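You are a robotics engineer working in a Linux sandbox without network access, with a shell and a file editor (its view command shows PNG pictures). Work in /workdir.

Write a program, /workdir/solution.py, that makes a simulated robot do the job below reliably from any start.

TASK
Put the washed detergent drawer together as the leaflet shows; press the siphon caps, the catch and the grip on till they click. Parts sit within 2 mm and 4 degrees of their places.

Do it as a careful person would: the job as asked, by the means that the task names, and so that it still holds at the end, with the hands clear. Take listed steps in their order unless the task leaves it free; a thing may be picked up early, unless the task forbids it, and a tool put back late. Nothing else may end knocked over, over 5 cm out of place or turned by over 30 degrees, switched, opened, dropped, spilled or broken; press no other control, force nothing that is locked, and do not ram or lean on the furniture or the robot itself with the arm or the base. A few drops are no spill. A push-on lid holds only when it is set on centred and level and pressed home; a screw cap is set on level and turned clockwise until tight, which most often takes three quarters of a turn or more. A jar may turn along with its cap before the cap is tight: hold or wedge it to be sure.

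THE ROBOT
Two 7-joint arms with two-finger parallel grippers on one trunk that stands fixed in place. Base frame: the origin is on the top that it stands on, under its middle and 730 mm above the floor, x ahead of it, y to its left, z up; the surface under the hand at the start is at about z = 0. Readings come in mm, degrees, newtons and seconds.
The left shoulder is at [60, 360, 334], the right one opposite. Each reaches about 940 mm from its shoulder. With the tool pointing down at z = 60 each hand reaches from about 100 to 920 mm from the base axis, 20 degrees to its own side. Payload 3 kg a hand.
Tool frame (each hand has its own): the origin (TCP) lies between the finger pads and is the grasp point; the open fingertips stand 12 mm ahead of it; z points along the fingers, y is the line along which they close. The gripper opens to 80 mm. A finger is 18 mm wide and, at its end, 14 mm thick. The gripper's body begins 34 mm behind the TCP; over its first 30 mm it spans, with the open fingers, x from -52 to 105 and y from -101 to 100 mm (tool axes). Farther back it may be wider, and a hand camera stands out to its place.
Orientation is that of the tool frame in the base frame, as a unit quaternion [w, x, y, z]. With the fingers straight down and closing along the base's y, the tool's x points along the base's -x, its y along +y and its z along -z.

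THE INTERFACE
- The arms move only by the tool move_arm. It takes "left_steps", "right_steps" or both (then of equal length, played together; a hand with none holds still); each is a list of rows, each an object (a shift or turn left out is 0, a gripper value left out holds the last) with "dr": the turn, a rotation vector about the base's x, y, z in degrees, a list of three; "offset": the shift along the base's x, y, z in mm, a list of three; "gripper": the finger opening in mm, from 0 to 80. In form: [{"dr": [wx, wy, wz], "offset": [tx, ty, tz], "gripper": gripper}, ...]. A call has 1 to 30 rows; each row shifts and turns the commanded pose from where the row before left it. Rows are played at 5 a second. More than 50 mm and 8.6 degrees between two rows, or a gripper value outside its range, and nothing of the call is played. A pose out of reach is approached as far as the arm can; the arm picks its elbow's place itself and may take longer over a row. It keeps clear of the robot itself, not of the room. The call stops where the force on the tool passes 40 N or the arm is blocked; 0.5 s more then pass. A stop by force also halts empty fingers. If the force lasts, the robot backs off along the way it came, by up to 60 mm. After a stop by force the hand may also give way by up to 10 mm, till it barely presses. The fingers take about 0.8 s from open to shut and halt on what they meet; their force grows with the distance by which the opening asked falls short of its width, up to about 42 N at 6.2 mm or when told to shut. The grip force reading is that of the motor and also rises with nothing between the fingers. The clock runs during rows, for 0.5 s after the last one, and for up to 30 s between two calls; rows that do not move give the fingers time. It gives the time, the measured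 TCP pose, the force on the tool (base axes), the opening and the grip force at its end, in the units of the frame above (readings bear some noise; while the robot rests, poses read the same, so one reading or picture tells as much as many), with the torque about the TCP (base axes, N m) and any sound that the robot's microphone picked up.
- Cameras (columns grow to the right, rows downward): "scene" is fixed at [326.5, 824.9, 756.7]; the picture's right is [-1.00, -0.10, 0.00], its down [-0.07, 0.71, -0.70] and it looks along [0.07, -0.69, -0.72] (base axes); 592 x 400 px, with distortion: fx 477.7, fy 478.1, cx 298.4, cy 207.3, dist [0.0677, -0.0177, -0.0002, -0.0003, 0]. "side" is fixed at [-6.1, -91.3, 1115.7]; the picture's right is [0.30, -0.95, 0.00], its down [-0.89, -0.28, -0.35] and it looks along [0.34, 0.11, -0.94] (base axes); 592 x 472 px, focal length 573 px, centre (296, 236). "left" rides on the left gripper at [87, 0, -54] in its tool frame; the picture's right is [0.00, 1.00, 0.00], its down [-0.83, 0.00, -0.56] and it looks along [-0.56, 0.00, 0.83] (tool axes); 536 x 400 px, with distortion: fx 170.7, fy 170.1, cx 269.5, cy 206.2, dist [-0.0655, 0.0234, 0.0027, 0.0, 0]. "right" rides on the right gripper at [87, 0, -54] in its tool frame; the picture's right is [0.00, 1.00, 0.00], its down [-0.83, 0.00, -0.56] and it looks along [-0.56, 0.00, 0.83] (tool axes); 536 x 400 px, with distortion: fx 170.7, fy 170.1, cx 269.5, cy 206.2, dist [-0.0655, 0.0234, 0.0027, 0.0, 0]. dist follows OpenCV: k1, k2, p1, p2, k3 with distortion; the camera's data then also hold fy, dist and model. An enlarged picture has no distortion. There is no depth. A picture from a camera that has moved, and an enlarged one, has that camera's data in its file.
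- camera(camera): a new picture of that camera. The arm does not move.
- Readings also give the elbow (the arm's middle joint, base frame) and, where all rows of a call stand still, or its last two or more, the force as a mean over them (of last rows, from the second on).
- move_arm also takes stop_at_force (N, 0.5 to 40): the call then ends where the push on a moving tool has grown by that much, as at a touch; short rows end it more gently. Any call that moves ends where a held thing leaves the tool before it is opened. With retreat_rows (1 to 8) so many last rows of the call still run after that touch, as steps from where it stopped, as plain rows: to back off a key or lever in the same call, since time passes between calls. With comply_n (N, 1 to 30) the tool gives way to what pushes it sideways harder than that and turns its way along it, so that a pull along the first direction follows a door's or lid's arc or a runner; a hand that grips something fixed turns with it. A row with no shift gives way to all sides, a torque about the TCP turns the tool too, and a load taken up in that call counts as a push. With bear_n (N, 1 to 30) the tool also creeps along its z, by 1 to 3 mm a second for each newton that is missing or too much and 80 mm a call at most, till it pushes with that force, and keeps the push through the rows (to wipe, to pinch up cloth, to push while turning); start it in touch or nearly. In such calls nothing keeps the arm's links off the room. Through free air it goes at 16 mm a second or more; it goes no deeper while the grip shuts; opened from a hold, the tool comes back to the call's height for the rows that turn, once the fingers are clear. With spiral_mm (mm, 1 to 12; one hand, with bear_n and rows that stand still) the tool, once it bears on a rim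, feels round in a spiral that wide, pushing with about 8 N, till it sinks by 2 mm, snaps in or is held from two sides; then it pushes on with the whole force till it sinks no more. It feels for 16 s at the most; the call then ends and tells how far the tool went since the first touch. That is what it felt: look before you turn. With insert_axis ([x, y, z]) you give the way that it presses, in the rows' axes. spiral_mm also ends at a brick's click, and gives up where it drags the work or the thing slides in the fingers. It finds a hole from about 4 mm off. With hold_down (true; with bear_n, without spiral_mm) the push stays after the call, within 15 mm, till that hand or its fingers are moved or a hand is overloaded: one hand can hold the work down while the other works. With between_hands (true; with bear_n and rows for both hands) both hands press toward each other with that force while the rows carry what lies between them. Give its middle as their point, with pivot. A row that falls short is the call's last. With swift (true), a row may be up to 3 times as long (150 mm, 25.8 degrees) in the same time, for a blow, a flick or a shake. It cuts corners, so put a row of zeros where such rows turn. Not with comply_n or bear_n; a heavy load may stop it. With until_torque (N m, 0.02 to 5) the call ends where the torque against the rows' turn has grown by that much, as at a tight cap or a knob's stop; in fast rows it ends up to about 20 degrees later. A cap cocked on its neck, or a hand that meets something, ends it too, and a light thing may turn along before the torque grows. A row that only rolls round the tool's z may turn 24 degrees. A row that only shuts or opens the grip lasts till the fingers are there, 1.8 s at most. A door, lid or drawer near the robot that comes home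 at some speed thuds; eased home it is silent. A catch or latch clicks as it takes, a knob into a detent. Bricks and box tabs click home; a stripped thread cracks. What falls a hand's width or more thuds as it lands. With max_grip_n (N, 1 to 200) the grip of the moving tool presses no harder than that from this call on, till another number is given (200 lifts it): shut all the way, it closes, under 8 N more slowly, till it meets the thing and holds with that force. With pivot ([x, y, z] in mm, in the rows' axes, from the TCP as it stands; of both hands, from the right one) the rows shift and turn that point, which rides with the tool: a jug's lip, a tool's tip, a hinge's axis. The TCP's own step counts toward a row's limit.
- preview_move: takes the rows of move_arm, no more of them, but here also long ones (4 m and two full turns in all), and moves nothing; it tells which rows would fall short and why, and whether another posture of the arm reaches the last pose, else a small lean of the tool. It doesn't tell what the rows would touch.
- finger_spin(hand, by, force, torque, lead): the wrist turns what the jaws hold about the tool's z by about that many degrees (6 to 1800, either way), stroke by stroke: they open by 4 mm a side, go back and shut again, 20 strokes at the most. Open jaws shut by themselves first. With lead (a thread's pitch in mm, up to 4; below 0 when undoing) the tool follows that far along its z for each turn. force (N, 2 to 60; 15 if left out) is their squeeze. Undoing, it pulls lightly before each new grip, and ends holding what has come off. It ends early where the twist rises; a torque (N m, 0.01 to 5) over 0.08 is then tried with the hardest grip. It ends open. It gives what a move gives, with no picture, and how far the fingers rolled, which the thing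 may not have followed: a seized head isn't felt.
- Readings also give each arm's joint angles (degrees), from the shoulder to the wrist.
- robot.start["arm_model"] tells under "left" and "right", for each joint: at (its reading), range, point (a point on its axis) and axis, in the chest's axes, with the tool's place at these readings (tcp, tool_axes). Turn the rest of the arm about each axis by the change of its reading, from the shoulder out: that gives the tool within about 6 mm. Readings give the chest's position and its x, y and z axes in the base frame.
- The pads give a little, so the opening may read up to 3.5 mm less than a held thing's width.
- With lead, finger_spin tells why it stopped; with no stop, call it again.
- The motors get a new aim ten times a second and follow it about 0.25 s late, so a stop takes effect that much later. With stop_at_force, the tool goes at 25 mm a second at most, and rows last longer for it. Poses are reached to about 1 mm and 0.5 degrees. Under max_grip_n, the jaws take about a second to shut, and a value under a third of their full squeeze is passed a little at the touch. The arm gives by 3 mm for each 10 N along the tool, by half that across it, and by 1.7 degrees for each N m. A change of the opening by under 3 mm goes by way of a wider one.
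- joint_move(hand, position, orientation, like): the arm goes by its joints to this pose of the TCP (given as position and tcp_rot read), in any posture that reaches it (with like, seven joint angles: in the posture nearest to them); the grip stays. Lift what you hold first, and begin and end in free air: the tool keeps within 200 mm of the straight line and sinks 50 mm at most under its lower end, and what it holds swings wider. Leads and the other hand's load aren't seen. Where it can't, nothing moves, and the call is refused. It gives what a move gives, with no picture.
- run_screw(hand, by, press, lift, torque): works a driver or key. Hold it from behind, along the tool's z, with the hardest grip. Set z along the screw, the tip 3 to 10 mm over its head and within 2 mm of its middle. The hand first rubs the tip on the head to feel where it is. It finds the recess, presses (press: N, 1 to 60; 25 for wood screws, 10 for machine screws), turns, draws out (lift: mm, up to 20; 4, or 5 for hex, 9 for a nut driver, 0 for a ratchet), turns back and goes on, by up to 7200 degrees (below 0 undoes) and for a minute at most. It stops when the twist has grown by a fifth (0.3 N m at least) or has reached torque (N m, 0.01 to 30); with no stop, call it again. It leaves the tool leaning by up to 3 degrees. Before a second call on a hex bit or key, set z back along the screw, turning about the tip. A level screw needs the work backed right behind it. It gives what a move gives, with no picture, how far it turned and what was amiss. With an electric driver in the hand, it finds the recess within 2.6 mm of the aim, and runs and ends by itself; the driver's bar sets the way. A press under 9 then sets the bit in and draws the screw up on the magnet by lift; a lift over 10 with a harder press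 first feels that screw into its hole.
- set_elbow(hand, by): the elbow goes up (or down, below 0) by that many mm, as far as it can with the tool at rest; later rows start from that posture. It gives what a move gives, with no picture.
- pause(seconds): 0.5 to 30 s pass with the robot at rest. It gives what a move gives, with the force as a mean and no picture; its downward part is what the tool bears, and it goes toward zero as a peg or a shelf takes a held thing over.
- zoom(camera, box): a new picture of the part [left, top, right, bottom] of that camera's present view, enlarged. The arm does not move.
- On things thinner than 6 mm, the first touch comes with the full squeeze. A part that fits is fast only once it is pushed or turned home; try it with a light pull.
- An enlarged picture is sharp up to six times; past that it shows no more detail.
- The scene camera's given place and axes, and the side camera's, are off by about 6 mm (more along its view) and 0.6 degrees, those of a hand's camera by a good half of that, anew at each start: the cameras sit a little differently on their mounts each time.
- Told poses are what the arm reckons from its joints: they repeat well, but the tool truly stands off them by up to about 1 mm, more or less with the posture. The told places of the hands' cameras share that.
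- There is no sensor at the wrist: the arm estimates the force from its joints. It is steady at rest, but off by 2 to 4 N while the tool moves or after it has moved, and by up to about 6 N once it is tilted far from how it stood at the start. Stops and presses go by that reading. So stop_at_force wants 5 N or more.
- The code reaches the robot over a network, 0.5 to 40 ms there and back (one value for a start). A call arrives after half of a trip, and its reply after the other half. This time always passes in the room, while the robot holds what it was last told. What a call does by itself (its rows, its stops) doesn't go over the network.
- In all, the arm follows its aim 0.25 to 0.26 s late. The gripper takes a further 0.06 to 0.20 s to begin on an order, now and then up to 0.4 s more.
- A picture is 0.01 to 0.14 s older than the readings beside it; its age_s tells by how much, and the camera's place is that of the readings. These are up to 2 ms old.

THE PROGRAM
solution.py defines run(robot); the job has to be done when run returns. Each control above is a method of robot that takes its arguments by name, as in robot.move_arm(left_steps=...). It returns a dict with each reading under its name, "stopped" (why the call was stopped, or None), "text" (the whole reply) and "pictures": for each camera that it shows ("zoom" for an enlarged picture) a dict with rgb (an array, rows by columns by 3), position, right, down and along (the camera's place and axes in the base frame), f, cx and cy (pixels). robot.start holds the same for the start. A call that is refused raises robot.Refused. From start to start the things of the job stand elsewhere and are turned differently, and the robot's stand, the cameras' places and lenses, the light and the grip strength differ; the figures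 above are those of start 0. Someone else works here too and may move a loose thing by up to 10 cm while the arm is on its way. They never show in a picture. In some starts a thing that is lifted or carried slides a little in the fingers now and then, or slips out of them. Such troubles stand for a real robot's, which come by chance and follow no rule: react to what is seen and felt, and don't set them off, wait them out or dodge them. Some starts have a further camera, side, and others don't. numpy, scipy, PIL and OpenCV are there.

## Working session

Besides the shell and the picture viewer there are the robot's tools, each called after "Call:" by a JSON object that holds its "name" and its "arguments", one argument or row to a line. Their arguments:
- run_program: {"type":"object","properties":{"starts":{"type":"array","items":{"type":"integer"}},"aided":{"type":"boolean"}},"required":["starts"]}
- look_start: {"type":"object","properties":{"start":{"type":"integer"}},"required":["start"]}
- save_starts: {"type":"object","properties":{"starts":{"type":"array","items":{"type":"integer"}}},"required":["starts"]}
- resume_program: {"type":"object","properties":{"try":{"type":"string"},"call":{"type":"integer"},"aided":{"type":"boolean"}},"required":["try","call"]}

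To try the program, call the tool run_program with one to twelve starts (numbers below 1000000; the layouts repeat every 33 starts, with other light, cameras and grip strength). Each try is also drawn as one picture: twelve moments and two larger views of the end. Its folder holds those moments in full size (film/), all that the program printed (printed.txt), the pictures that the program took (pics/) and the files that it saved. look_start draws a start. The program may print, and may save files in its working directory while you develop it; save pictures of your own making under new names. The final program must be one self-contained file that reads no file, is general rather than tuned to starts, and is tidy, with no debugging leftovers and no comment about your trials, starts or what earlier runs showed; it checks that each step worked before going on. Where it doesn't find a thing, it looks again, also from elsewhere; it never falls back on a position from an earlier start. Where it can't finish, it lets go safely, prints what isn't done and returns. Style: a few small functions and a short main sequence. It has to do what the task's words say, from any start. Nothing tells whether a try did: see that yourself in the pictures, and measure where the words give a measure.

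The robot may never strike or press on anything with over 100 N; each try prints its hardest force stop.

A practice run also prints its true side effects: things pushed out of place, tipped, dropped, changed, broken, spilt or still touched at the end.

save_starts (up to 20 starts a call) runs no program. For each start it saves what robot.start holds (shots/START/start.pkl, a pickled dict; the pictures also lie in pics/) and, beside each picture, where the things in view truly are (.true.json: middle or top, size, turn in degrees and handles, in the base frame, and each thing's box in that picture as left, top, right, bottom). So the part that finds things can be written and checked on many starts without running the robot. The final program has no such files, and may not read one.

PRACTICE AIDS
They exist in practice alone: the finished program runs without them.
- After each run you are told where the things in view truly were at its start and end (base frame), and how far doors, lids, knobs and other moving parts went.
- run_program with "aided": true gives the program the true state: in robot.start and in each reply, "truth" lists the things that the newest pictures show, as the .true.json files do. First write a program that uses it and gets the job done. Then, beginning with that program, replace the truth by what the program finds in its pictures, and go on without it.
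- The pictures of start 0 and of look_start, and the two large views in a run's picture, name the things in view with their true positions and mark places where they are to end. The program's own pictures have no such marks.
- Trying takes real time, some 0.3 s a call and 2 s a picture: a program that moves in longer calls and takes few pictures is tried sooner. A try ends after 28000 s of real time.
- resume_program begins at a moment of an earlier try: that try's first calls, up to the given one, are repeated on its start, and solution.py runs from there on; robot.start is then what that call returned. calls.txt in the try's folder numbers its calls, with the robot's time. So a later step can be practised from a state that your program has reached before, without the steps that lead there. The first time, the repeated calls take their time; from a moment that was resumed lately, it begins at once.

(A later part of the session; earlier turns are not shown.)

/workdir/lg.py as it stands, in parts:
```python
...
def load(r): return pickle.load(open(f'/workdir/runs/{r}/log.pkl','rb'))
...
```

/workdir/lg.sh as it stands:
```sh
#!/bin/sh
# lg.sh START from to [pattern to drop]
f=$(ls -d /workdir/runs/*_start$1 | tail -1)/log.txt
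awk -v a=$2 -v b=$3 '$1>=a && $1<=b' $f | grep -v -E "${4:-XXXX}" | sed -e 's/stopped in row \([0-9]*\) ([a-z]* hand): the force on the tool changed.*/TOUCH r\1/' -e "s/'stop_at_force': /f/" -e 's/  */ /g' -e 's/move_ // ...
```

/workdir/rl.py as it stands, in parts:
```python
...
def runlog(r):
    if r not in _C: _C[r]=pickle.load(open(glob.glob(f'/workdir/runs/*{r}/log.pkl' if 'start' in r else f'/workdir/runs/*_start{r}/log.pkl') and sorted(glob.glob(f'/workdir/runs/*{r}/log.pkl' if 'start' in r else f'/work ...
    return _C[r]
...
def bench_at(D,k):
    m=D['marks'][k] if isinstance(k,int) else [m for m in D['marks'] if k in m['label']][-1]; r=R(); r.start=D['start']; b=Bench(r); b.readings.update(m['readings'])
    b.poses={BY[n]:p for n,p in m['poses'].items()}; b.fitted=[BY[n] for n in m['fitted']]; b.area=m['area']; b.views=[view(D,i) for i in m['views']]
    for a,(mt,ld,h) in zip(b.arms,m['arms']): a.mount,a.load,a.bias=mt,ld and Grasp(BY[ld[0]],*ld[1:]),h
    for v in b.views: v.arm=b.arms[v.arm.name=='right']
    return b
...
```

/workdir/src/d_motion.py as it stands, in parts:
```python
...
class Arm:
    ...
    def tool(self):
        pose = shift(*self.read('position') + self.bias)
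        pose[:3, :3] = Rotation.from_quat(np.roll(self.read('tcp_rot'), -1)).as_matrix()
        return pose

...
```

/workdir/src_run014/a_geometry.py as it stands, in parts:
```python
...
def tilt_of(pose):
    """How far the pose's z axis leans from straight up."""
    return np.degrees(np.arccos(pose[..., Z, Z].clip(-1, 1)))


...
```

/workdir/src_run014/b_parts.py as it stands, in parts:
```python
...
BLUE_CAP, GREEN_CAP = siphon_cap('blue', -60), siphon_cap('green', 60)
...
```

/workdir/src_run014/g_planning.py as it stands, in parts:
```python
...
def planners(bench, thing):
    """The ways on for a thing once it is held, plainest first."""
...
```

View /workdir/pics/m.png

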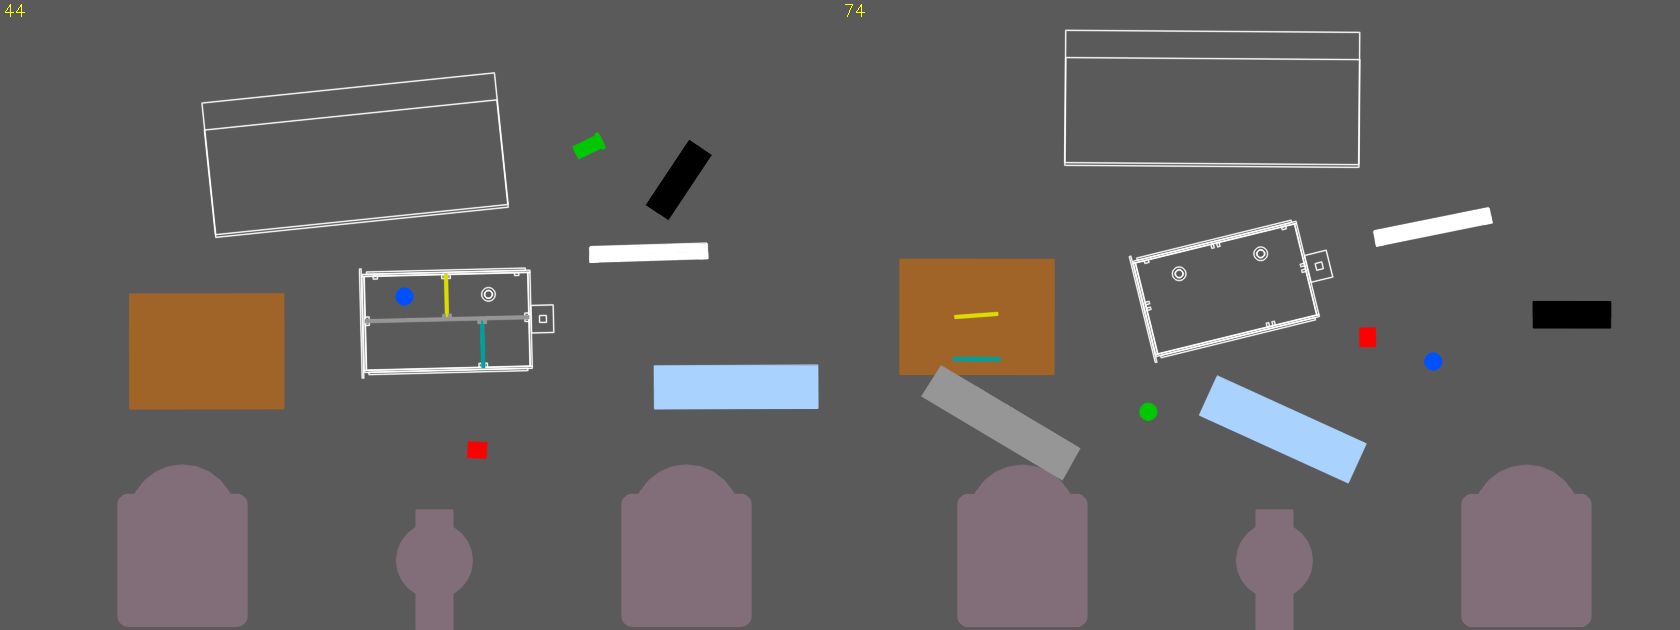

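```bash
cd /workdir && cat > e6.py <<'E'
from rl import *
D=runlog('014_start44')
for k,m in enumerate(D['marks']):
    if 238<=m['n']<=253:
        b=bench_at(D,k); a=b.arms[1]; print(k,m['n'],m['label'],a.tool[:3,3],'tool lean %.0f'%(180-tilt_of(a.tool)),a.opening,a.load and ('%.0f'%(180-tilt_of(a.load.pose)),inv(a.load.pose)[:3,3]))
        if m['label'].startswith('set_down'):
            for p in planners(b,GREEN_CAP):
                c,act=p(a,a.load); print(c,act and (act.func.__name__,tilt_of(act.args[2]) if act.func.__name__=='set_down' else ''))
E
python3 e6.py; ./lg.sh 86 378 412 'fit |REFUSED|> |< |approach' 170 | head -40; grep -h "40 N\|passed" runs/014_start{87,34}/log.txt | cut -c1-250
```

```text
64 247 next_move green siphon cap [ 174.81 -423.33   70.52] tool lean 60 22.6 ('60', array([ 3.4 ,  1.61, 39.5 ]))
65 247 set_down right [ 174.81 -423.33   70.52] tool lean 60 22.6 ('60', array([ 3.4 ,  1.61, 39.5 ]))
inf None
inf None
inf None
31.43610363076123 ('set_down', np.float64(44.99982741278409))
66 253 next_move green siphon cap [ 593.11 -211.93   94.82] tool lean 10 79.8 None
67 253 inspect green siphon cap [ 593.11 -211.93   94.82] tool lean 10 79.8 None
 381 665 truth pull grip (465.0, -238.0, 8.0) 14.0 0
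 382 667 truth pull grip (465.0, -238.0, 41.0) 14.0 0
 383 668 truth pull grip (417.0, -243.0, 44.0) 14.0 0
 384 672 truth pull grip (347.0, -124.0, 8.0) 89.0 0
 407 725 truth pull grip (347.0, -124.0, 8.0) 88.0 0
 408 727 truth pull grip (348.0, -124.0, 41.0) 88.0 0
 409 728 truth pull grip (351.0, -112.0, 8.0) 84.0 0
 403   694    press_home r move_ 16 [  0.   0. -16.] {'stop_at_force': 35} -> [185.5, -13.3, 43.2] F [1.5, -1.8, 6.2] w 25.6 heard: snap stops so far: 1, the hardest at 40 N stopped in row 12 (right hand): the force on the tool passed its limit at 40
 404   697    release r move_ 1 [0 0 0]  -> [185.4, -13.4, 43.3] F [0.7, -0.2, 1.6] w 35.6 heard: pop stops so far: 1, the hardest at 40 N
 405   698    release r move_ 6 [-0.4  6.4 59.7]  -> [184.4, -7.1, 102.6] F [-0.4, -0.5, 1.4] w 80.0 stops so far: 1, the hardest at 40 N
 406   700    go r joint    -> [426.0, -115.4, 379.0] F [0.5, -0.6, 0.0] w 80.0 stops so far: 1, the hardest at 40 N
 407   703    go r joint    -> [321.2, -360.2, 659.9] F [0.3, 0.0, 0.0] w 80.0 stops so far: 1, the hardest at 40 N
 408   705    go l joint    -> [493.3, 121.7, 417.7] F [0.4, 0.4, 0.2] w 80.0 stops so far: 1, the hardest at 40 N
 409   707    go l joint    -> [312.7, -84.2, 140.2] F [1.4, 0.4, 1.8] w 80.0 stops so far: 1, the hardest at 40 N
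 411   709    go l joint    -> [495.7, 125.6, 418.3] F [-0.2, -0.4, 0.3] w 80.0 stops so far: 1, the hardest at 40 N
 412   724    go l joint    -> [321.2, 359.9, 659.4] F [-0.7, 0.0, 0.1] w 80.0 stops so far: 1, the hardest at 40 N
 413   726    go r joint    -> [464.3, -272.4, 496.3] F [0.2, -0.6, -0.2] w 80.0 stops so far: 1, the hardest at 40 N
 414   727    go r joint    -> [487.0, -173.1, 301.4] F [0.6, -0.2, 0.8] w 80.0 stops so far: 1, the hardest at 40 N
 415   729    go r joint    -> [398.5, -109.2, 128.6] F [0.4, 0.3, 0.4] w 80.0 stops so far: 1, the hardest at 40 N
 417   731    grab r move_ 1 [0 0 0]  -> [398.6, -109.2, 128.8] F [0.2, 0.3, 0.5] w 38.0 stops so far: 1, the hardest at 40 N
 418   732    approach r move_ 7 [ -0.9   0.4 -30.4] {'stop_at_force': 12} -> [398.2, -108.2, 98.8] F [0.0, 0.6, 1.1] w 38.0 stops so far: 1, the hardest at 40 N
 419   734    approach r move_ 4 [ -0.5  -0.6 -18.4] {'stop_at_force': 12} -> [398.4, -109.0, 79.9] F [0.2, -0.6, 1.1] w 38.0 stops so far: 1, the hardest at 40 N
 420   736    approach r move_ 3 [ -0.7   0.2 -11.5] {'stop_at_force': 12} -> [397.3, -108.5, 69.1] F [0.3, -0.8, 1.1] w 38.0 stops so far: 1, the hardest at 40 N
 421   737    grab r move_ 1 [0 0 0]  -> [397.3, -108.5, 69.2] F [0.3, -0.7, 1.2] w 21.6 stops so far: 1, the hardest at 40 N
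 422   738    pick r move_ 4 [ 0.  0. 31.]  -> [397.0, -109.1, 100.0] F [-0.3, -0.6, -0.7] w 21.6 stops so far: 1, the hardest at 40 N
 423   739    go r joint    -> [392.4, -42.6, 167.0] F [0.7, -0.8, -0.8] w 21.6 stops so far: 1, the hardest at 40 N
 424   740    go r joint    -> [224.0, 254.1, 155.5] F [0.0, -0.3, -0.7] w 21.6 stops so far: 1, the hardest at 40 N
 427   742    approach r move_ 3 [  1.5   4.8 -11.4] {'stop_at_force': 12} -> [226.1, 258.1, 144.8] F [0.3, -0.4, 0.0] w 21.6 stops so far: 1, the hardest at 40 N
 428   746    approach r move_ 2 [-0.6  0.8 -9.7] {'stop_at_force': 12} -> [225.4, 258.6, 134.8] F [1.1, 0.0, -0.7] w 21.6 stops so far: 1, the hardest at 40 N
 429   747    approach r move_ 2 [ 0.1  0.3 -6.7] {'stop_at_force': 12} -> [225.5, 259.5, 128.2] F [0.7, -0.3, -0.9] w 21.6 stops so far: 1, the hardest at 40 N
 430   748    press_home r move_ 28 [  0.    0.  -63.1] {'stop_at_force': 8} -> [225.4, 259.4, 124.2] F [0.8, 0.1, 0.5] w 21.6 stops so far: 1, the hardest at 40 N stopped in row 5 (right hand): the force on the tool changed by as much as was asked; 
 431   750    feel_around r move_ 29 [0. 0. 0.] {'bear_n': 6, 'insert_axis': [0, 0, -1]} -> [224.6, 259.6, 93.4] F [0.9, -0.8, 0.0] w 21.6 stops so far: 1, the hardest at 40 N
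 432   756    press_home r move_ 15 [  0.    0.  -28.3] {'stop_at_force': 8} -> [225.5, 259.5, 71.5] F [-0.5, -1.2, 0.6] w 21.6 stops so far: 1, the hardest at 40 N stopped in row 14 (right hand): the force on the tool changed by as much as was asked
 433   759    press_home r move_ 16 [  0.   0. -16.] {'stop_at_force': 14} -> [225.8, 260.0, 71.4] F [0.1, -1.2, 0.9] w 21.6 stops so far: 1, the hardest at 40 N stopped in row 9 (right hand): the force on the tool changed by as much as was asked; th
 434   761    release r move_ 1 [0 0 0]  -> [225.4, 259.2, 71.0] F [-0.1, -1.2, 0.4] w 32.0 stops so far: 1, the hardest at 40 N
 435   762    release r move_ 5 [ 1.5  0.8 60. ]  -> [227.2, 260.4, 131.4] F [0.7, -0.7, 0.2] w 80.0 stops so far: 1, the hardest at 40 N
 436   764    go r joint    -> [253.7, 280.3, 129.1] F [-0.3, 0.3, 0.2] w 80.0 stops so far: 1, the hardest at 40 N
 437   766    go r joint    -> [251.9, 317.7, 153.6] F [0.1, -0.7, 2.2] w 80.0 stops so far: 1, the hardest at 40 N
 440   768    go r joint    -> [223.1, 306.5, 174.6] F [-0.6, -0.7, -0.3] w 80.0 stops so far: 1, the hardest at 40 N
 441   770    go r joint    -> [237.6, 252.1, 200.0] F [0.4, -1.5, 1.4] w 80.0 stops so far: 1, the hardest at 40 N
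 442   772    go r joint    -> [185.5, 226.0, 137.1] F [-0.2, -0.6, 0.9] w 80.0 stops so far: 1, the hardest at 40 N
 445   773    go r joint    -> [181.9, 189.5, 140.7] F [0.9, 0.0, -0.4] w 80.0 stops so far: 1, the hardest at 40 N
 446   776    go r joint    -> [121.9, 142.2, 153.5] F [0.9, -1.3, -0.1] w 80.0 stops so far: 1, the hardest at 40 N
 449   778    go r joint    -> [192.6, 225.3, 188.3] F [1.2, 0.3, 0.3] w 80.0 stops so far: 1, the hardest at 40 N
 450   782    go r joint    -> [243.7, 272.8, 241.1] F [0.8, -0.2, -0.4] w 80.0 stops so far: 1, the hardest at 40 N
 451   784    go r joint    -> [288.4, 284.1, 318.1] F [0.1, 0.6, -0.9] w 80.0 stops so far: 1, the hardest at 40 N
 452   785    go r joint    -> [242.8, 310.3, 153.7] F [-0.5, -1.3, 1.4] w 80.0 stops so far: 1, the hardest at 40 N
 456   787    go r joint    -> [245.6, 265.8, 133.5] F [-0.1, -0.8, 1.1] w 80.0 stops so far: 1, the hardest at 40 N
 458   798    grab r move_ 1 [0 0 0]  -> [245.4, 265.8, 133.2] F [0.3, -0.4, 1.4] w 37.6 stops so far: 1, the hardest at 40 N
 459   800    approach r move_ 6 [ -8.5  -1.7 -26.8] {'stop_at_force': 12} -> [237.3, 263.9, 106.1] F [0.4, -0.9, 0.8] w 37.6 stops so far: 1, the hardest at 40 N
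 460   802    approach r move_ 4 [ -4.7  -1.6 -17.1] {'stop_at_force': 12} -> [232.0, 262.4, 89.0] F [0.1, -0.5, 0.9] w 37.6 stops so far: 1, the hardest at 40 N
 461   803    approach r move_ 3 [ -2.3  -1.3 -11.6] {'stop_at_force': 12} -> [229.5, 261.5, 77.5] F [-1.1, -1.1, 0.8] w 37.6 stops so far: 1, the hardest at 40 N
 462   804    grab r move_ 1 [0 0 0]  -> [229.6, 261.6, 77.6] F [-1.1, -1.0, 1.0] w 21.6 stops so far: 1, the hardest at 40 N
 463   805    pick r move_ 9 [ 0.  0. 85.]  -> [230.3, 261.5, 162.3] F [0.9, -0.4, -0.8] w 21.6 stops so far: 1, the hardest at 40 N
 464   808    go r joint    -> [215.3, 253.6, 161.4] F [1.0, -0.9, 0.6] w 21.6 stops so far: 1, the hardest at 40 N
 467   809    approach r move_ 3 [ -0.   -2.5 -11.3] {'stop_at_force': 12} -> [216.5, 251.2, 150.8] F [0.4, -0.4, 0.1] w 21.6 stops so far: 1, the hardest at 40 N
 468   811    approach r move_ 2 [-1.2 -0.1 -9.7] {'stop_at_force': 12} -> [215.2, 251.6, 140.3] F [-0.2, -0.1, 0.6] w 21.6 stops so far: 1, the hardest at 40 N
 469   812    approach r move_ 2 [ 0.1 -0.5 -6.2] {'stop_at_force': 12} -> [215.3, 251.5, 134.3] F [-0.1, -0.4, 0.6] w 21.6 stops so far: 1, the hardest at 40 N
 470   812    press_home r move_ 28 [  0.    0.  -63.2] {'stop_at_force': 8} -> [215.4, 251.7, 78.6] F [-0.9, -1.1, 1.3] w 21.6 stops so far: 1, the hardest at 40 N stopped in row 27 (right hand): the force on the tool changed by as much as was asked
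 471   818    press_home r move_ 16 [  0.   0. -16.] {'stop_at_force': 14} -> [214.9, 251.5, 78.5] F [-1.4, -0.1, 0.8] w 21.6 stops so far: 1, the hardest at 40 N stopped in row 8 (right hand): the force on the tool changed by as much as was asked; t
 472   821    release r move_ 1 [0 0 0]  -> [214.9, 251.4, 78.4] F [-1.3, -0.5, 0.3] w 31.6 stops so far: 1, the hardest at 40 N
 473   822    release r move_ 6 [14.6  1.6 58.2]  -> [229.4, 252.3, 136.6] F [0.0, -0.7, 0.5] w 79.6 stops so far: 1, the hardest at 40 N
 474   824    go r joint    -> [243.3, 308.8, 153.9] F [-0.8, -0.8, 1.8] w 79.6 stops so far: 1, the hardest at 40 N
 477   826    go r joint    -> [452.4, 123.0, 378.3] F [1.2, -0.7, 0.8] w 79.6 stops so far: 1, the hardest at 40 N
 478   832    go r joint    -> [477.0, -149.3, 565.9] F [-1.0, -0.7, 1.1] w 79.6 stops so far: 1, the hardest at 40 N
 479   833    go r joint    -> [320.8, -360.4, 659.9] F [0.4, -0.2, 1.1] w 79.6 stops so far: 1, the hardest at 40 N
 480   835    go l joint    -> [502.8, 17.7, 452.2] F [0.0, 0.1, 0.6] w 80.0 stops so far: 1, the hardest at 40 N
 481   837    go l joint    -> [237.2, -293.7, 108.1] F [-0.6, -0.6, 0.7] w 80.0 stops so far: 1, the hardest at 40 N
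 484   839    go l joint    -> [214.2, -277.4, 98.2] F [-1.4, 0.3, 1.4] w 80.0 stops so far: 1, the hardest at 40 N
 485   842    go l joint    -> [197.4, -255.0, 99.0] F [-2.6, 0.7, -1.7] w 80.0 stops so far: 1, the hardest at 40 N
 486   844    go l joint    -> [169.4, -194.1, 123.8] F [-1.9, -0.3, 1.8] w 80.0 stops so far: 1, the hardest at 40 N
 488   846    go l joint    -> [230.3, -263.6, 75.8] F [-1.4, 1.3, -0.6] w 80.0 stops so far: 1, the hardest at 40 N
 490   859    grab l move_ 1 [0 0 0]  -> [230.2, -263.6, 75.9] F [-1.4, 1.9, -0.6] w 52.8 stops so far: 1, the hardest at 40 N
 491   860    approach l move_ 7 [ -0.3   1.  -31.7] {'stop_at_force': 12} -> [230.6, -262.9, 44.5] F [-1.0, 0.0, 0.9] w 52.8 stops so far: 1, the hardest at 40 N
 492   862    approach l move_ 4 [ -0.8   0.2 -18.3] {'stop_at_force': 12} -> [229.8, -262.9, 25.8] F [-0.4, -0.7, 1.1] w 52.8 stops so far: 1, the hardest at 40 N
 493   863    approach l move_ 3 [ -0.    0.2 -11.6] {'stop_at_force': 12} -> [229.5, -262.7, 14.0] F [0.1, 1.6, -0.3] w 52.8 stops so far: 1, the hardest at 40 N
 494   864    grab l move_ 1 [0 0 0]  -> [229.5, -262.6, 14.3] F [-0.3, 1.6, -0.8] w 36.4 stops so far: 1, the hardest at 40 N
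 495   866    pick l move_ 4 [ 0.  0. 33.]  -> [229.9, -262.1, 46.8] F [1.2, -0.7, -0.6] w 36.4 stops so far: 1, the hardest at 40 N
 496   867    go l joint    -> [446.5, -99.9, 48.5] F [-0.8, -1.8, -1.6] w 36.4 stops so far: 1, the hardest at 40 N
 497   874    set_down l move_ 19 [ -1.7   1.4 -36.6] {'stop_at_force': 6} -> [444.7, -97.7, 14.2] F [0.5, 1.2, 0.6] w 36.4 stops so far: 1, the hardest at 40 N stopped in row 19 (left hand): the force on the tool changed by as much as was asked; the
 498   879    release l move_ 1 [0 0 0]  -> [444.7, -97.7, 14.1] F [0.4, 1.4, 0.5] w 46.4 stops so far: 1, the hardest at 40 N
 499   880    release l move_ 5 [ 0.2  0.  60. ]  -> [444.8, -97.8, 73.9] F [-0.2, 1.1, -0.6] w 80.0 stops so far: 1, the hardest at 40 N
 500   882    go l joint    -> [420.2, -66.5, 106.3] F [-2.3, -0.8, 1.1] w 80.0 stops so far: 1, the hardest at 40 N
 502   886    go l joint    -> [429.4, -120.9, 107.7] F [-0.6, -0.1, 0.4] w 80.0 stops so far: 1, the hardest at 40 N
 504   890    go l joint    -> [536.2, 39.4, 335.2] F [-1.3, -1.0, -1.6] w 80.0 stops so far: 1, the hardest at 40 N
 505   905    go l joint    -> [492.9, 226.9, 532.3] F [0.1, -0.4, 0.0] w 80.0 stops so far: 1, the hardest at 40 N
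 506   907    go l joint    -> [321.0, 360.3, 659.4] F [0.0, 0.8, -1.0] w 80.0 stops so far: 1, the hardest at 40 N
 507   909    go r joint    -> [547.5, -293.1, 396.7] F [-0.1, 0.8, 0.4] w 79.6 stops so far: 1, the hardest at 40 N
 508   911    go r joint    -> [335.1, -100.1, 80.5] F [0.5, 1.0, 1.1] w 79.6 stops so far: 1, the hardest at 40 N
 510   913    grab r move_ 1 [0 0 0]  -> [335.3, -100.3, 80.3] F [0.1, 0.8, 0.7] w 52.8 stops so far: 1, the hardest at 40 N
 511   914    approach r move_ 7 [  6.8   0.9 -29.5] {'stop_at_force': 12} -> [342.6, -100.0, 50.7] F [0.4, 0.1, 0.6] w 52.8 stops so far: 1, the hardest at 40 N
 512   916    approach r move_ 4 [  4.1   0.6 -17.3] {'stop_at_force': 12} -> [346.3, -99.2, 33.6] F [0.8, 0.4, 0.0] w 52.8 stops so far: 1, the hardest at 40 N
 513   917    approach r move_ 3 [  3.5  -0.2 -11.8] {'stop_at_force': 12} -> [350.0, -99.5, 22.1] F [0.1, -0.1, 0.0] w 52.8 stops so far: 1, the hardest at 40 N
 514   918    grab r move_ 1 [0 0 0]  -> [349.8, -99.6, 21.9] F [0.0, -0.1, -0.1] w 36.4 stops so far: 1, the hardest at 40 N
 515   919    pick r move_ 4 [ 0.  0. 33.]  -> [349.6, -99.2, 54.5] F [0.4, 0.6, 0.7] w 36.4 stops so far: 1, the hardest at 40 N
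 516   921    go r joint    -> [399.1, 25.2, 99.0] F [0.2, -0.8, 0.6] w 36.4 stops so far: 1, the hardest at 40 N
 517   923    go r joint    -> [337.7, 148.5, 154.9] F [0.4, 0.1, 0.9] w 36.4 stops so far: 1, the hardest at 40 N
 518   925    go r joint    -> [201.2, 258.0, 136.2] F [0.3, -0.6, -0.3] w 36.4 stops so far: 1, the hardest at 40 N
 521   926    approach r move_ 3 [  0.8  -1.1 -11.8] {'stop_at_force': 12} -> [202.4, 257.3, 124.1] F [-0.2, -1.7, -0.5] w 36.4 stops so far: 1, the hardest at 40 N
 522   928    approach r move_ 2 [-0.4 -0.4 -8.7] {'stop_at_force': 12} -> [202.1, 257.2, 115.8] F [-0.2, -0.9, -0.2] w 36.4 stops so far: 1, the hardest at 40 N
 523   929    approach r move_ 2 [-0.1 -0.3 -7.4] {'stop_at_force': 12} -> [201.8, 256.3, 107.9] F [-0.2, 0.0, 0.4] w 36.4 stops so far: 1, the hardest at 40 N
 524   930    press_home r move_ 9 [  0.    0.  -16.5] {'stop_at_force': 8} -> [201.8, 256.9, 97.8] F [0.1, 1.1, 1.1] w 36.4 heard: snap stops so far: 1, the hardest at 40 N stopped in row 9 (right hand): the force on the tool changed by as much as w
 525   932    release r move_ 1 [0 0 0]  -> [202.0, 256.1, 97.9] F [0.0, -0.7, 0.5] w 46.4 stops so far: 1, the hardest at 40 N
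 526   934    release r move_ 5 [16.3  1.9 57.7]  -> [218.0, 258.6, 155.1] F [0.5, -1.1, -0.1] w 80.0 stops so far: 1, the hardest at 40 N
 527   935    go r joint    -> [476.7, -34.3, 455.6] F [0.3, -0.7, -0.5] w 80.0 stops so far: 1, the hardest at 40 N
 528   937    go r joint    -> [321.1, -359.9, 659.3] F [0.4, 0.4, 0.8] w 80.0 stops so far: 1, the hardest at 40 N
 257   472    set_down r move_ 19 [  1.    0.5 -37.5] {'stop_at_force': 6} -> [226.6, -125.2, 14.3] F [0.9, 0.0, 1.1] w 21.4 stops so far: 1, the hardest at 40 N stopped in row 18 (right hand): the force on the tool passed its limit at 40 N (the read
 258   476    release r move_ 1 [0 0 0]  -> [226.6, -125.2, 14.2] F [0.1, 0.7, 0.3] w 31.4 stops so far: 1, the hardest at 40 N
 259   477    release r move_ 5 [15.6 -0.1 57.9]  -> [241.1, -125.9, 72.5] F [0.2, 0.4, 0.0] w 79.5 stops so far: 1, the hardest at 40 N
 260   479    go r joint    -> [263.3, -98.1, 119.5] F [0.4, 0.6, -1.0] w 79.5 stops so far: 1, the hardest at 40 N
 262   480    go r joint    -> [312.3, -37.5, 106.0] F [0.3, 1.9, 1.0] w 79.5 stops so far: 1, the hardest at 40 N
 263   492    go r joint    -> [226.9, -125.1, 76.4] F [-0.2, 1.4, 0.9] w 79.5 stops so far: 1, the hardest at 40 N
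 265   494    grab r move_ 1 [0 0 0]  -> [226.7, -125.3, 76.4] F [-0.8, 0.9, 0.6] w 41.6 stops so far: 1, the hardest at 40 N
 266   495    approach r move_ 7 [  2.1   0.6 -30.3] {'stop_at_force': 12} -> [228.6, -124.6, 46.0] F [-0.2, 0.7, -0.5] w 41.6 stops so far: 1, the hardest at 40 N
 267   497    approach r move_ 4 [  0.2  -0.1 -17.9] {'stop_at_force': 12} -> [229.2, -125.0, 28.2] F [0.4, 1.8, 0.3] w 41.6 stops so far: 1, the hardest at 40 N
 268   498    approach r move_ 3 [ -0.4   0.3 -12.1] {'stop_at_force': 12} -> [228.6, -124.4, 15.5] F [0.8, 0.5, 0.2] w 41.6 stops so far: 1, the hardest at 40 N
 269   499    grab r move_ 1 [0 0 0]  -> [228.5, -124.4, 15.7] F [0.6, 0.9, 0.7] w 25.7 stops so far: 1, the hardest at 40 N
 270   500    pick r move_ 4 [ 0.  0. 33.]  -> [228.8, -124.2, 48.5] F [0.1, 1.2, -0.7] w 25.7 stops so far: 1, the hardest at 40 N
 271   502    go r joint    -> [218.6, 1.0, 88.9] F [-1.0, 1.0, -0.1] w 25.7 stops so far: 1, the hardest at 40 N
 273   503    go r joint    -> [231.2, 76.5, 95.8] F [-0.5, 2.4, -0.3] w 25.7 stops so far: 1, the hardest at 40 N
 274   504    go r joint    -> [208.2, 129.8, 101.5] F [-0.4, 1.3, 0.1] w 25.7 stops so far: 1, the hardest at 40 N
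 275   506    go r joint    -> [170.6, 144.1, 89.1] F [0.7, 1.2, -0.2] w 25.7 stops so far: 1, the hardest at 40 N
 278   508    approach r move_ 3 [ -0.5   1.5 -12.8] {'stop_at_force': 12} -> [171.0, 145.4, 76.1] F [0.8, 0.8, -0.1] w 25.7 stops so far: 1, the hardest at 40 N
 279   510    approach r move_ 2 [-0.9  0.2 -8.8] {'stop_at_force': 12} -> [169.8, 145.5, 67.0] F [0.7, 0.6, -0.5] w 25.7 stops so far: 1, the hardest at 40 N
 280   511    approach r move_ 2 [ 0.3  0.1 -6.7] {'stop_at_force': 12} -> [169.9, 145.6, 60.7] F [-0.1, -0.1, 0.6] w 25.7 stops so far: 1, the hardest at 40 N
 281   512    press_home r move_ 11 [  0.    0.  -21.4] {'stop_at_force': 8} -> [170.3, 145.6, 45.8] F [0.0, 0.6, 0.3] w 25.7 heard: snap stops so far: 1, the hardest at 40 N stopped in row 10 (right hand): the force on the tool changed by as much as
 282   514    release r move_ 1 [0 0 0]  -> [170.4, 145.5, 45.8] F [0.4, 1.5, 0.6] w 35.6 stops so far: 1, the hardest at 40 N
 283   515    release r move_ 6 [-0.4 -0.  60. ]  -> [169.4, 145.3, 105.5] F [0.1, 0.7, -0.5] w 79.9 stops so far: 1, the hardest at 40 N
 284   517    go r joint    -> [561.5, -179.5, 236.4] F [-0.5, 0.5, 0.4] w 79.9 stops so far: 1, the hardest at 40 N
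 285   522    go r joint    -> [590.4, -281.3, 143.9] F [-0.4, 0.1, 0.1] w 79.9 stops so far: 1, the hardest at 40 N
 287   523    go r joint    -> [559.5, -281.9, 143.3] F [-0.3, 1.1, 0.0] w 79.9 stops so far: 1, the hardest at 40 N
 288   527    go r joint    -> [524.5, -291.2, 145.2] F [-0.6, 0.5, 0.8] w 79.9 stops so far: 1, the hardest at 40 N
 290   529    go r joint    -> [529.7, -272.3, 136.9] F [0.5, 1.0, 0.0] w 79.9 stops so far: 1, the hardest at 40 N
 291   534    go r joint    -> [533.9, -259.8, 128.3] F [0.4, 0.0, 0.3] w 79.9 stops so far: 1, the hardest at 40 N
 293   537    grab r move_ 1 [0 0 0]  -> [533.9, -259.7, 128.4] F [0.3, -0.2, -0.1] w 38.3 stops so far: 1, the hardest at 40 N
 294   538    approach r move_ 7 [ -1.    3.  -30.3] {'stop_at_force': 12} -> [533.6, -257.1, 98.1] F [0.1, 0.4, 0.3] w 38.3 stops so far: 1, the hardest at 40 N
 295   540    approach r move_ 4 [ -0.7   0.4 -18. ] {'stop_at_force': 12} -> [533.0, -257.0, 80.5] F [-0.5, 2.0, 0.2] w 38.3 stops so far: 1, the hardest at 40 N
 296   541    approach r move_ 3 [ -0.1   0.3 -12.4] {'stop_at_force': 12} -> [533.0, -256.0, 67.3] F [0.1, 0.6, 0.2] w 38.3 stops so far: 1, the hardest at 40 N
 297   542    grab r move_ 1 [0 0 0]  -> [533.1, -256.0, 67.5] F [-0.2, 1.3, -0.5] w 21.8 stops so far: 1, the hardest at 40 N
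 298   544    pick r move_ 4 [ 0.  0. 31.]  -> [532.2, -256.1, 99.1] F [0.8, 0.5, -1.7] w 21.8 stops so far: 1, the hardest at 40 N
 299   545    go r joint    -> [515.0, -154.6, 140.2] F [0.6, 0.3, -1.5] w 21.8 stops so far: 1, the hardest at 40 N
 300   547    go r joint    -> [462.3, -56.9, 193.5] F [0.1, 0.3, -1.4] w 21.8 stops so far: 1, the hardest at 40 N
 301   549    go r joint    -> [434.0, 174.2, 154.3] F [-0.2, -0.2, -1.0] w 21.8 stops so far: 1, the hardest at 40 N
 304   551    approach r move_ 3 [  0.   -4.5 -10.9] {'stop_at_force': 12} -> [434.7, 168.9, 143.3] F [0.0, 0.4, -0.7] w 21.8 stops so far: 1, the hardest at 40 N
 305   552    approach r move_ 2 [-0.7  0.8 -8.9] {'stop_at_force': 12} -> [433.4, 170.4, 135.2] F [0.2, 0.6, -0.3] w 21.8 stops so far: 1, the hardest at 40 N
 306   554    approach r move_ 2 [ 0.6 -0.7 -7.8] {'stop_at_force': 12} -> [434.6, 169.2, 127.0] F [0.4, 0.8, -1.3] w 21.8 stops so far: 1, the hardest at 40 N
 307   554    press_home r move_ 28 [  0.    0.  -62.6] {'stop_at_force': 8} -> [434.7, 170.3, 70.1] F [0.5, 0.7, 1.1] w 21.8 stops so far: 1, the hardest at 40 N stopped in row 28 (right hand): the force on the tool changed by as much as was asked; 
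 308   561    press_home r move_ 16 [  0.   0. -16.] {'stop_at_force': 14} -> [434.8, 169.8, 69.6] F [0.9, -0.1, 1.0] w 21.8 stops so far: 1, the hardest at 40 N stopped in row 9 (right hand): the force on the tool changed by as much as was asked; th
 309   563    release r move_ 1 [0 0 0]  -> [434.8, 169.5, 69.5] F [0.5, 0.7, 0.2] w 31.7 stops so far: 1, the hardest at 40 N
 310   564    release r move_ 5 [-0.2  1.  60. ]  -> [434.0, 170.0, 129.2] F [1.4, 0.7, 0.2] w 79.9 stops so far: 1, the hardest at 40 N
 311   566    go r joint    -> [473.2, 123.7, 146.3] F [0.0, 0.7, -0.2] w 79.9 stops so far: 1, the hardest at 40 N
 314   568    go r joint    -> [444.4, -78.3, 112.4] F [1.0, 1.1, -0.1] w 79.9 stops so far: 1, the hardest at 40 N
 316   572    go r joint    -> [462.0, -12.2, 112.8] F [0.1, 1.3, -0.7] w 79.9 stops so far: 1, the hardest at 40 N
 318   576    go r joint    -> [441.8, -21.7, 89.7] F [0.3, 1.5, 0.1] w 79.9 stops so far: 1, the hardest at 40 N
 319   582    go r joint    -> [425.9, -39.1, 76.3] F [0.7, 1.1, 0.4] w 79.9 stops so far: 1, the hardest at 40 N
 321   584    grab r move_ 1 [0 0 0]  -> [426.0, -38.4, 76.6] F [0.8, 1.5, -0.2] w 53.1 stops so far: 1, the hardest at 40 N
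 322   585    approach r move_ 7 [ -0.5  -0.4 -31.6] {'stop_at_force': 12} -> [425.7, -39.4, 44.7] F [-0.3, 0.8, 0.8] w 53.1 stops so far: 1, the hardest at 40 N
 323   587    approach r move_ 4 [ -0.2   0.6 -17.7] {'stop_at_force': 12} -> [425.8, -38.7, 27.3] F [0.7, 0.7, -0.3] w 53.1 stops so far: 1, the hardest at 40 N
 324   588    approach r move_ 3 [ -0.3  -0.1 -12.3] {'stop_at_force': 12} -> [425.1, -38.2, 15.3] F [0.5, 0.5, 0.8] w 53.1 stops so far: 1, the hardest at 40 N
 325   589    grab r move_ 1 [0 0 0]  -> [425.1, -38.2, 15.4] F [0.0, 0.9, 0.7] w 36.3 stops so far: 1, the hardest at 40 N
 326   591    pick r move_ 4 [ 0.  0. 33.]  -> [425.3, -39.2, 47.7] F [0.2, 2.0, -0.8] w 36.3 stops so far: 1, the hardest at 40 N
 327   592    go r joint    -> [461.3, 3.6, 125.3] F [-0.2, 1.5, -0.2] w 36.3 stops so far: 1, the hardest at 40 N
 328   594    go r joint    -> [442.4, 149.9, 128.8] F [1.1, 0.5, -0.8] w 36.3 stops so far: 1, the hardest at 40 N
 331   595    approach r move_ 3 [  0.5   0.3 -11.3] {'stop_at_force': 12} -> [443.2, 150.1, 117.7] F [0.4, 0.7, 0.1] w 36.3 stops so far: 1, the hardest at 40 N
 332   596    approach r move_ 2 [-0.3  0.1 -9.2] {'stop_at_force': 12} -> [443.3, 150.1, 108.2] F [1.2, 0.9, 0.3] w 36.3 stops so far: 1, the hardest at 40 N
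 333   598    approach r move_ 2 [-0.4  0.1 -6.7] {'stop_at_force': 12} -> [442.1, 150.1, 102.1] F [0.6, 1.0, -0.1] w 36.3 stops so far: 1, the hardest at 40 N
 334   598    press_home r move_ 9 [  0.    0.  -17.6] {'stop_at_force': 8} -> [442.9, 150.1, 91.3] F [-0.1, 0.7, 0.1] w 36.3 heard: snap stops so far: 1, the hardest at 40 N stopped in row 8 (right hand): the force on the tool changed by as much as 
 335   601    release r move_ 1 [0 0 0]  -> [442.8, 150.1, 91.2] F [0.1, 0.8, 0.0] w 46.2 stops so far: 1, the hardest at 40 N
 336   602    release r move_ 6 [-0.3 -0.  60. ]  -> [442.0, 150.0, 151.2] F [0.1, 0.7, 0.2] w 79.9 stops so far: 1, the hardest at 40 N
 337   604    go r joint    -> [535.1, -126.7, 463.3] F [-0.2, 1.4, -0.7] w 79.9 stops so far: 1, the hardest at 40 N
 338   605    go r joint    -> [321.7, -360.5, 659.1] F [0.7, 1.1, -0.1] w 79.9 stops so far: 1, the hardest at 40 N
```

```bash
cd /workdir; ls; wc -l src/*; cat build.sh
```

```text
__pycache__
body1.pkl
body2.pkl
build.sh
cols.pkl
ds.py
e1.py
e2.py
e3.py
e4.py
e5.py
e6.py
ed.py
fake.py
feel.sh
geo.py
ko.py
ko2.py
ko3.py
ko4.py
ko5.py
ko6.py
ko7.py
lg.py
lg.sh
m_body.py
m_body2.py
m_body3.py
m_left.py
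m_right.py
m_under.py
meas.py
mont.py
mounts.pkl
p0.txt
p1.txt
pics
poses.pkl
rl.py
routes
runs
shots
solution.py
src
src_old1
src_run010
src_run011
src_run014
start0
t_aim.py
t_arm.py
t_bias.py
t_col.py
t_find.py
t_fit.py
t_fit2.py
t_fit3.py
t_leaf.py
t_map.py
t_nr.py
t_nr2.py
t_plan.py
t_prof.py
t_res.py
t_res2.py
t_route.py
t_s.py
t_why.py
tr.py
   247 src/a_geometry.py
    95 src/b_parts.py
    79 src/c_arm.py
   330 src/d_motion.py
   173 src/e_vision.py
   184 src/f_finding.py
   248 src/g_planning.py
   256 src/h_handling.py
   163 src/old_handling.py
    17 src/p1.py
    41 src/p2.py
    18 src/p3.py
    22 src/p4.py
    21 src/p5.py
    23 src/p6.py
    58 src/probe_base.py
    49 src/x_collect.py
    66 src/x_debug.py
    19 src/y_chaos.py
  2109 total
#!/bin/sh
# build.sh -> final program; build.sh debug -> with the practice log; build.sh chaos -> also drops things on purpose
cd /workdir; cat src/[a-h]_*.py $( [ -n "$1" ] && echo src/x_debug.py ) $( [ "$1" = chaos ] && echo src/y_chaos.py ) > solution.py; python3 -m py_compile solution.py && wc -l solution.py
```

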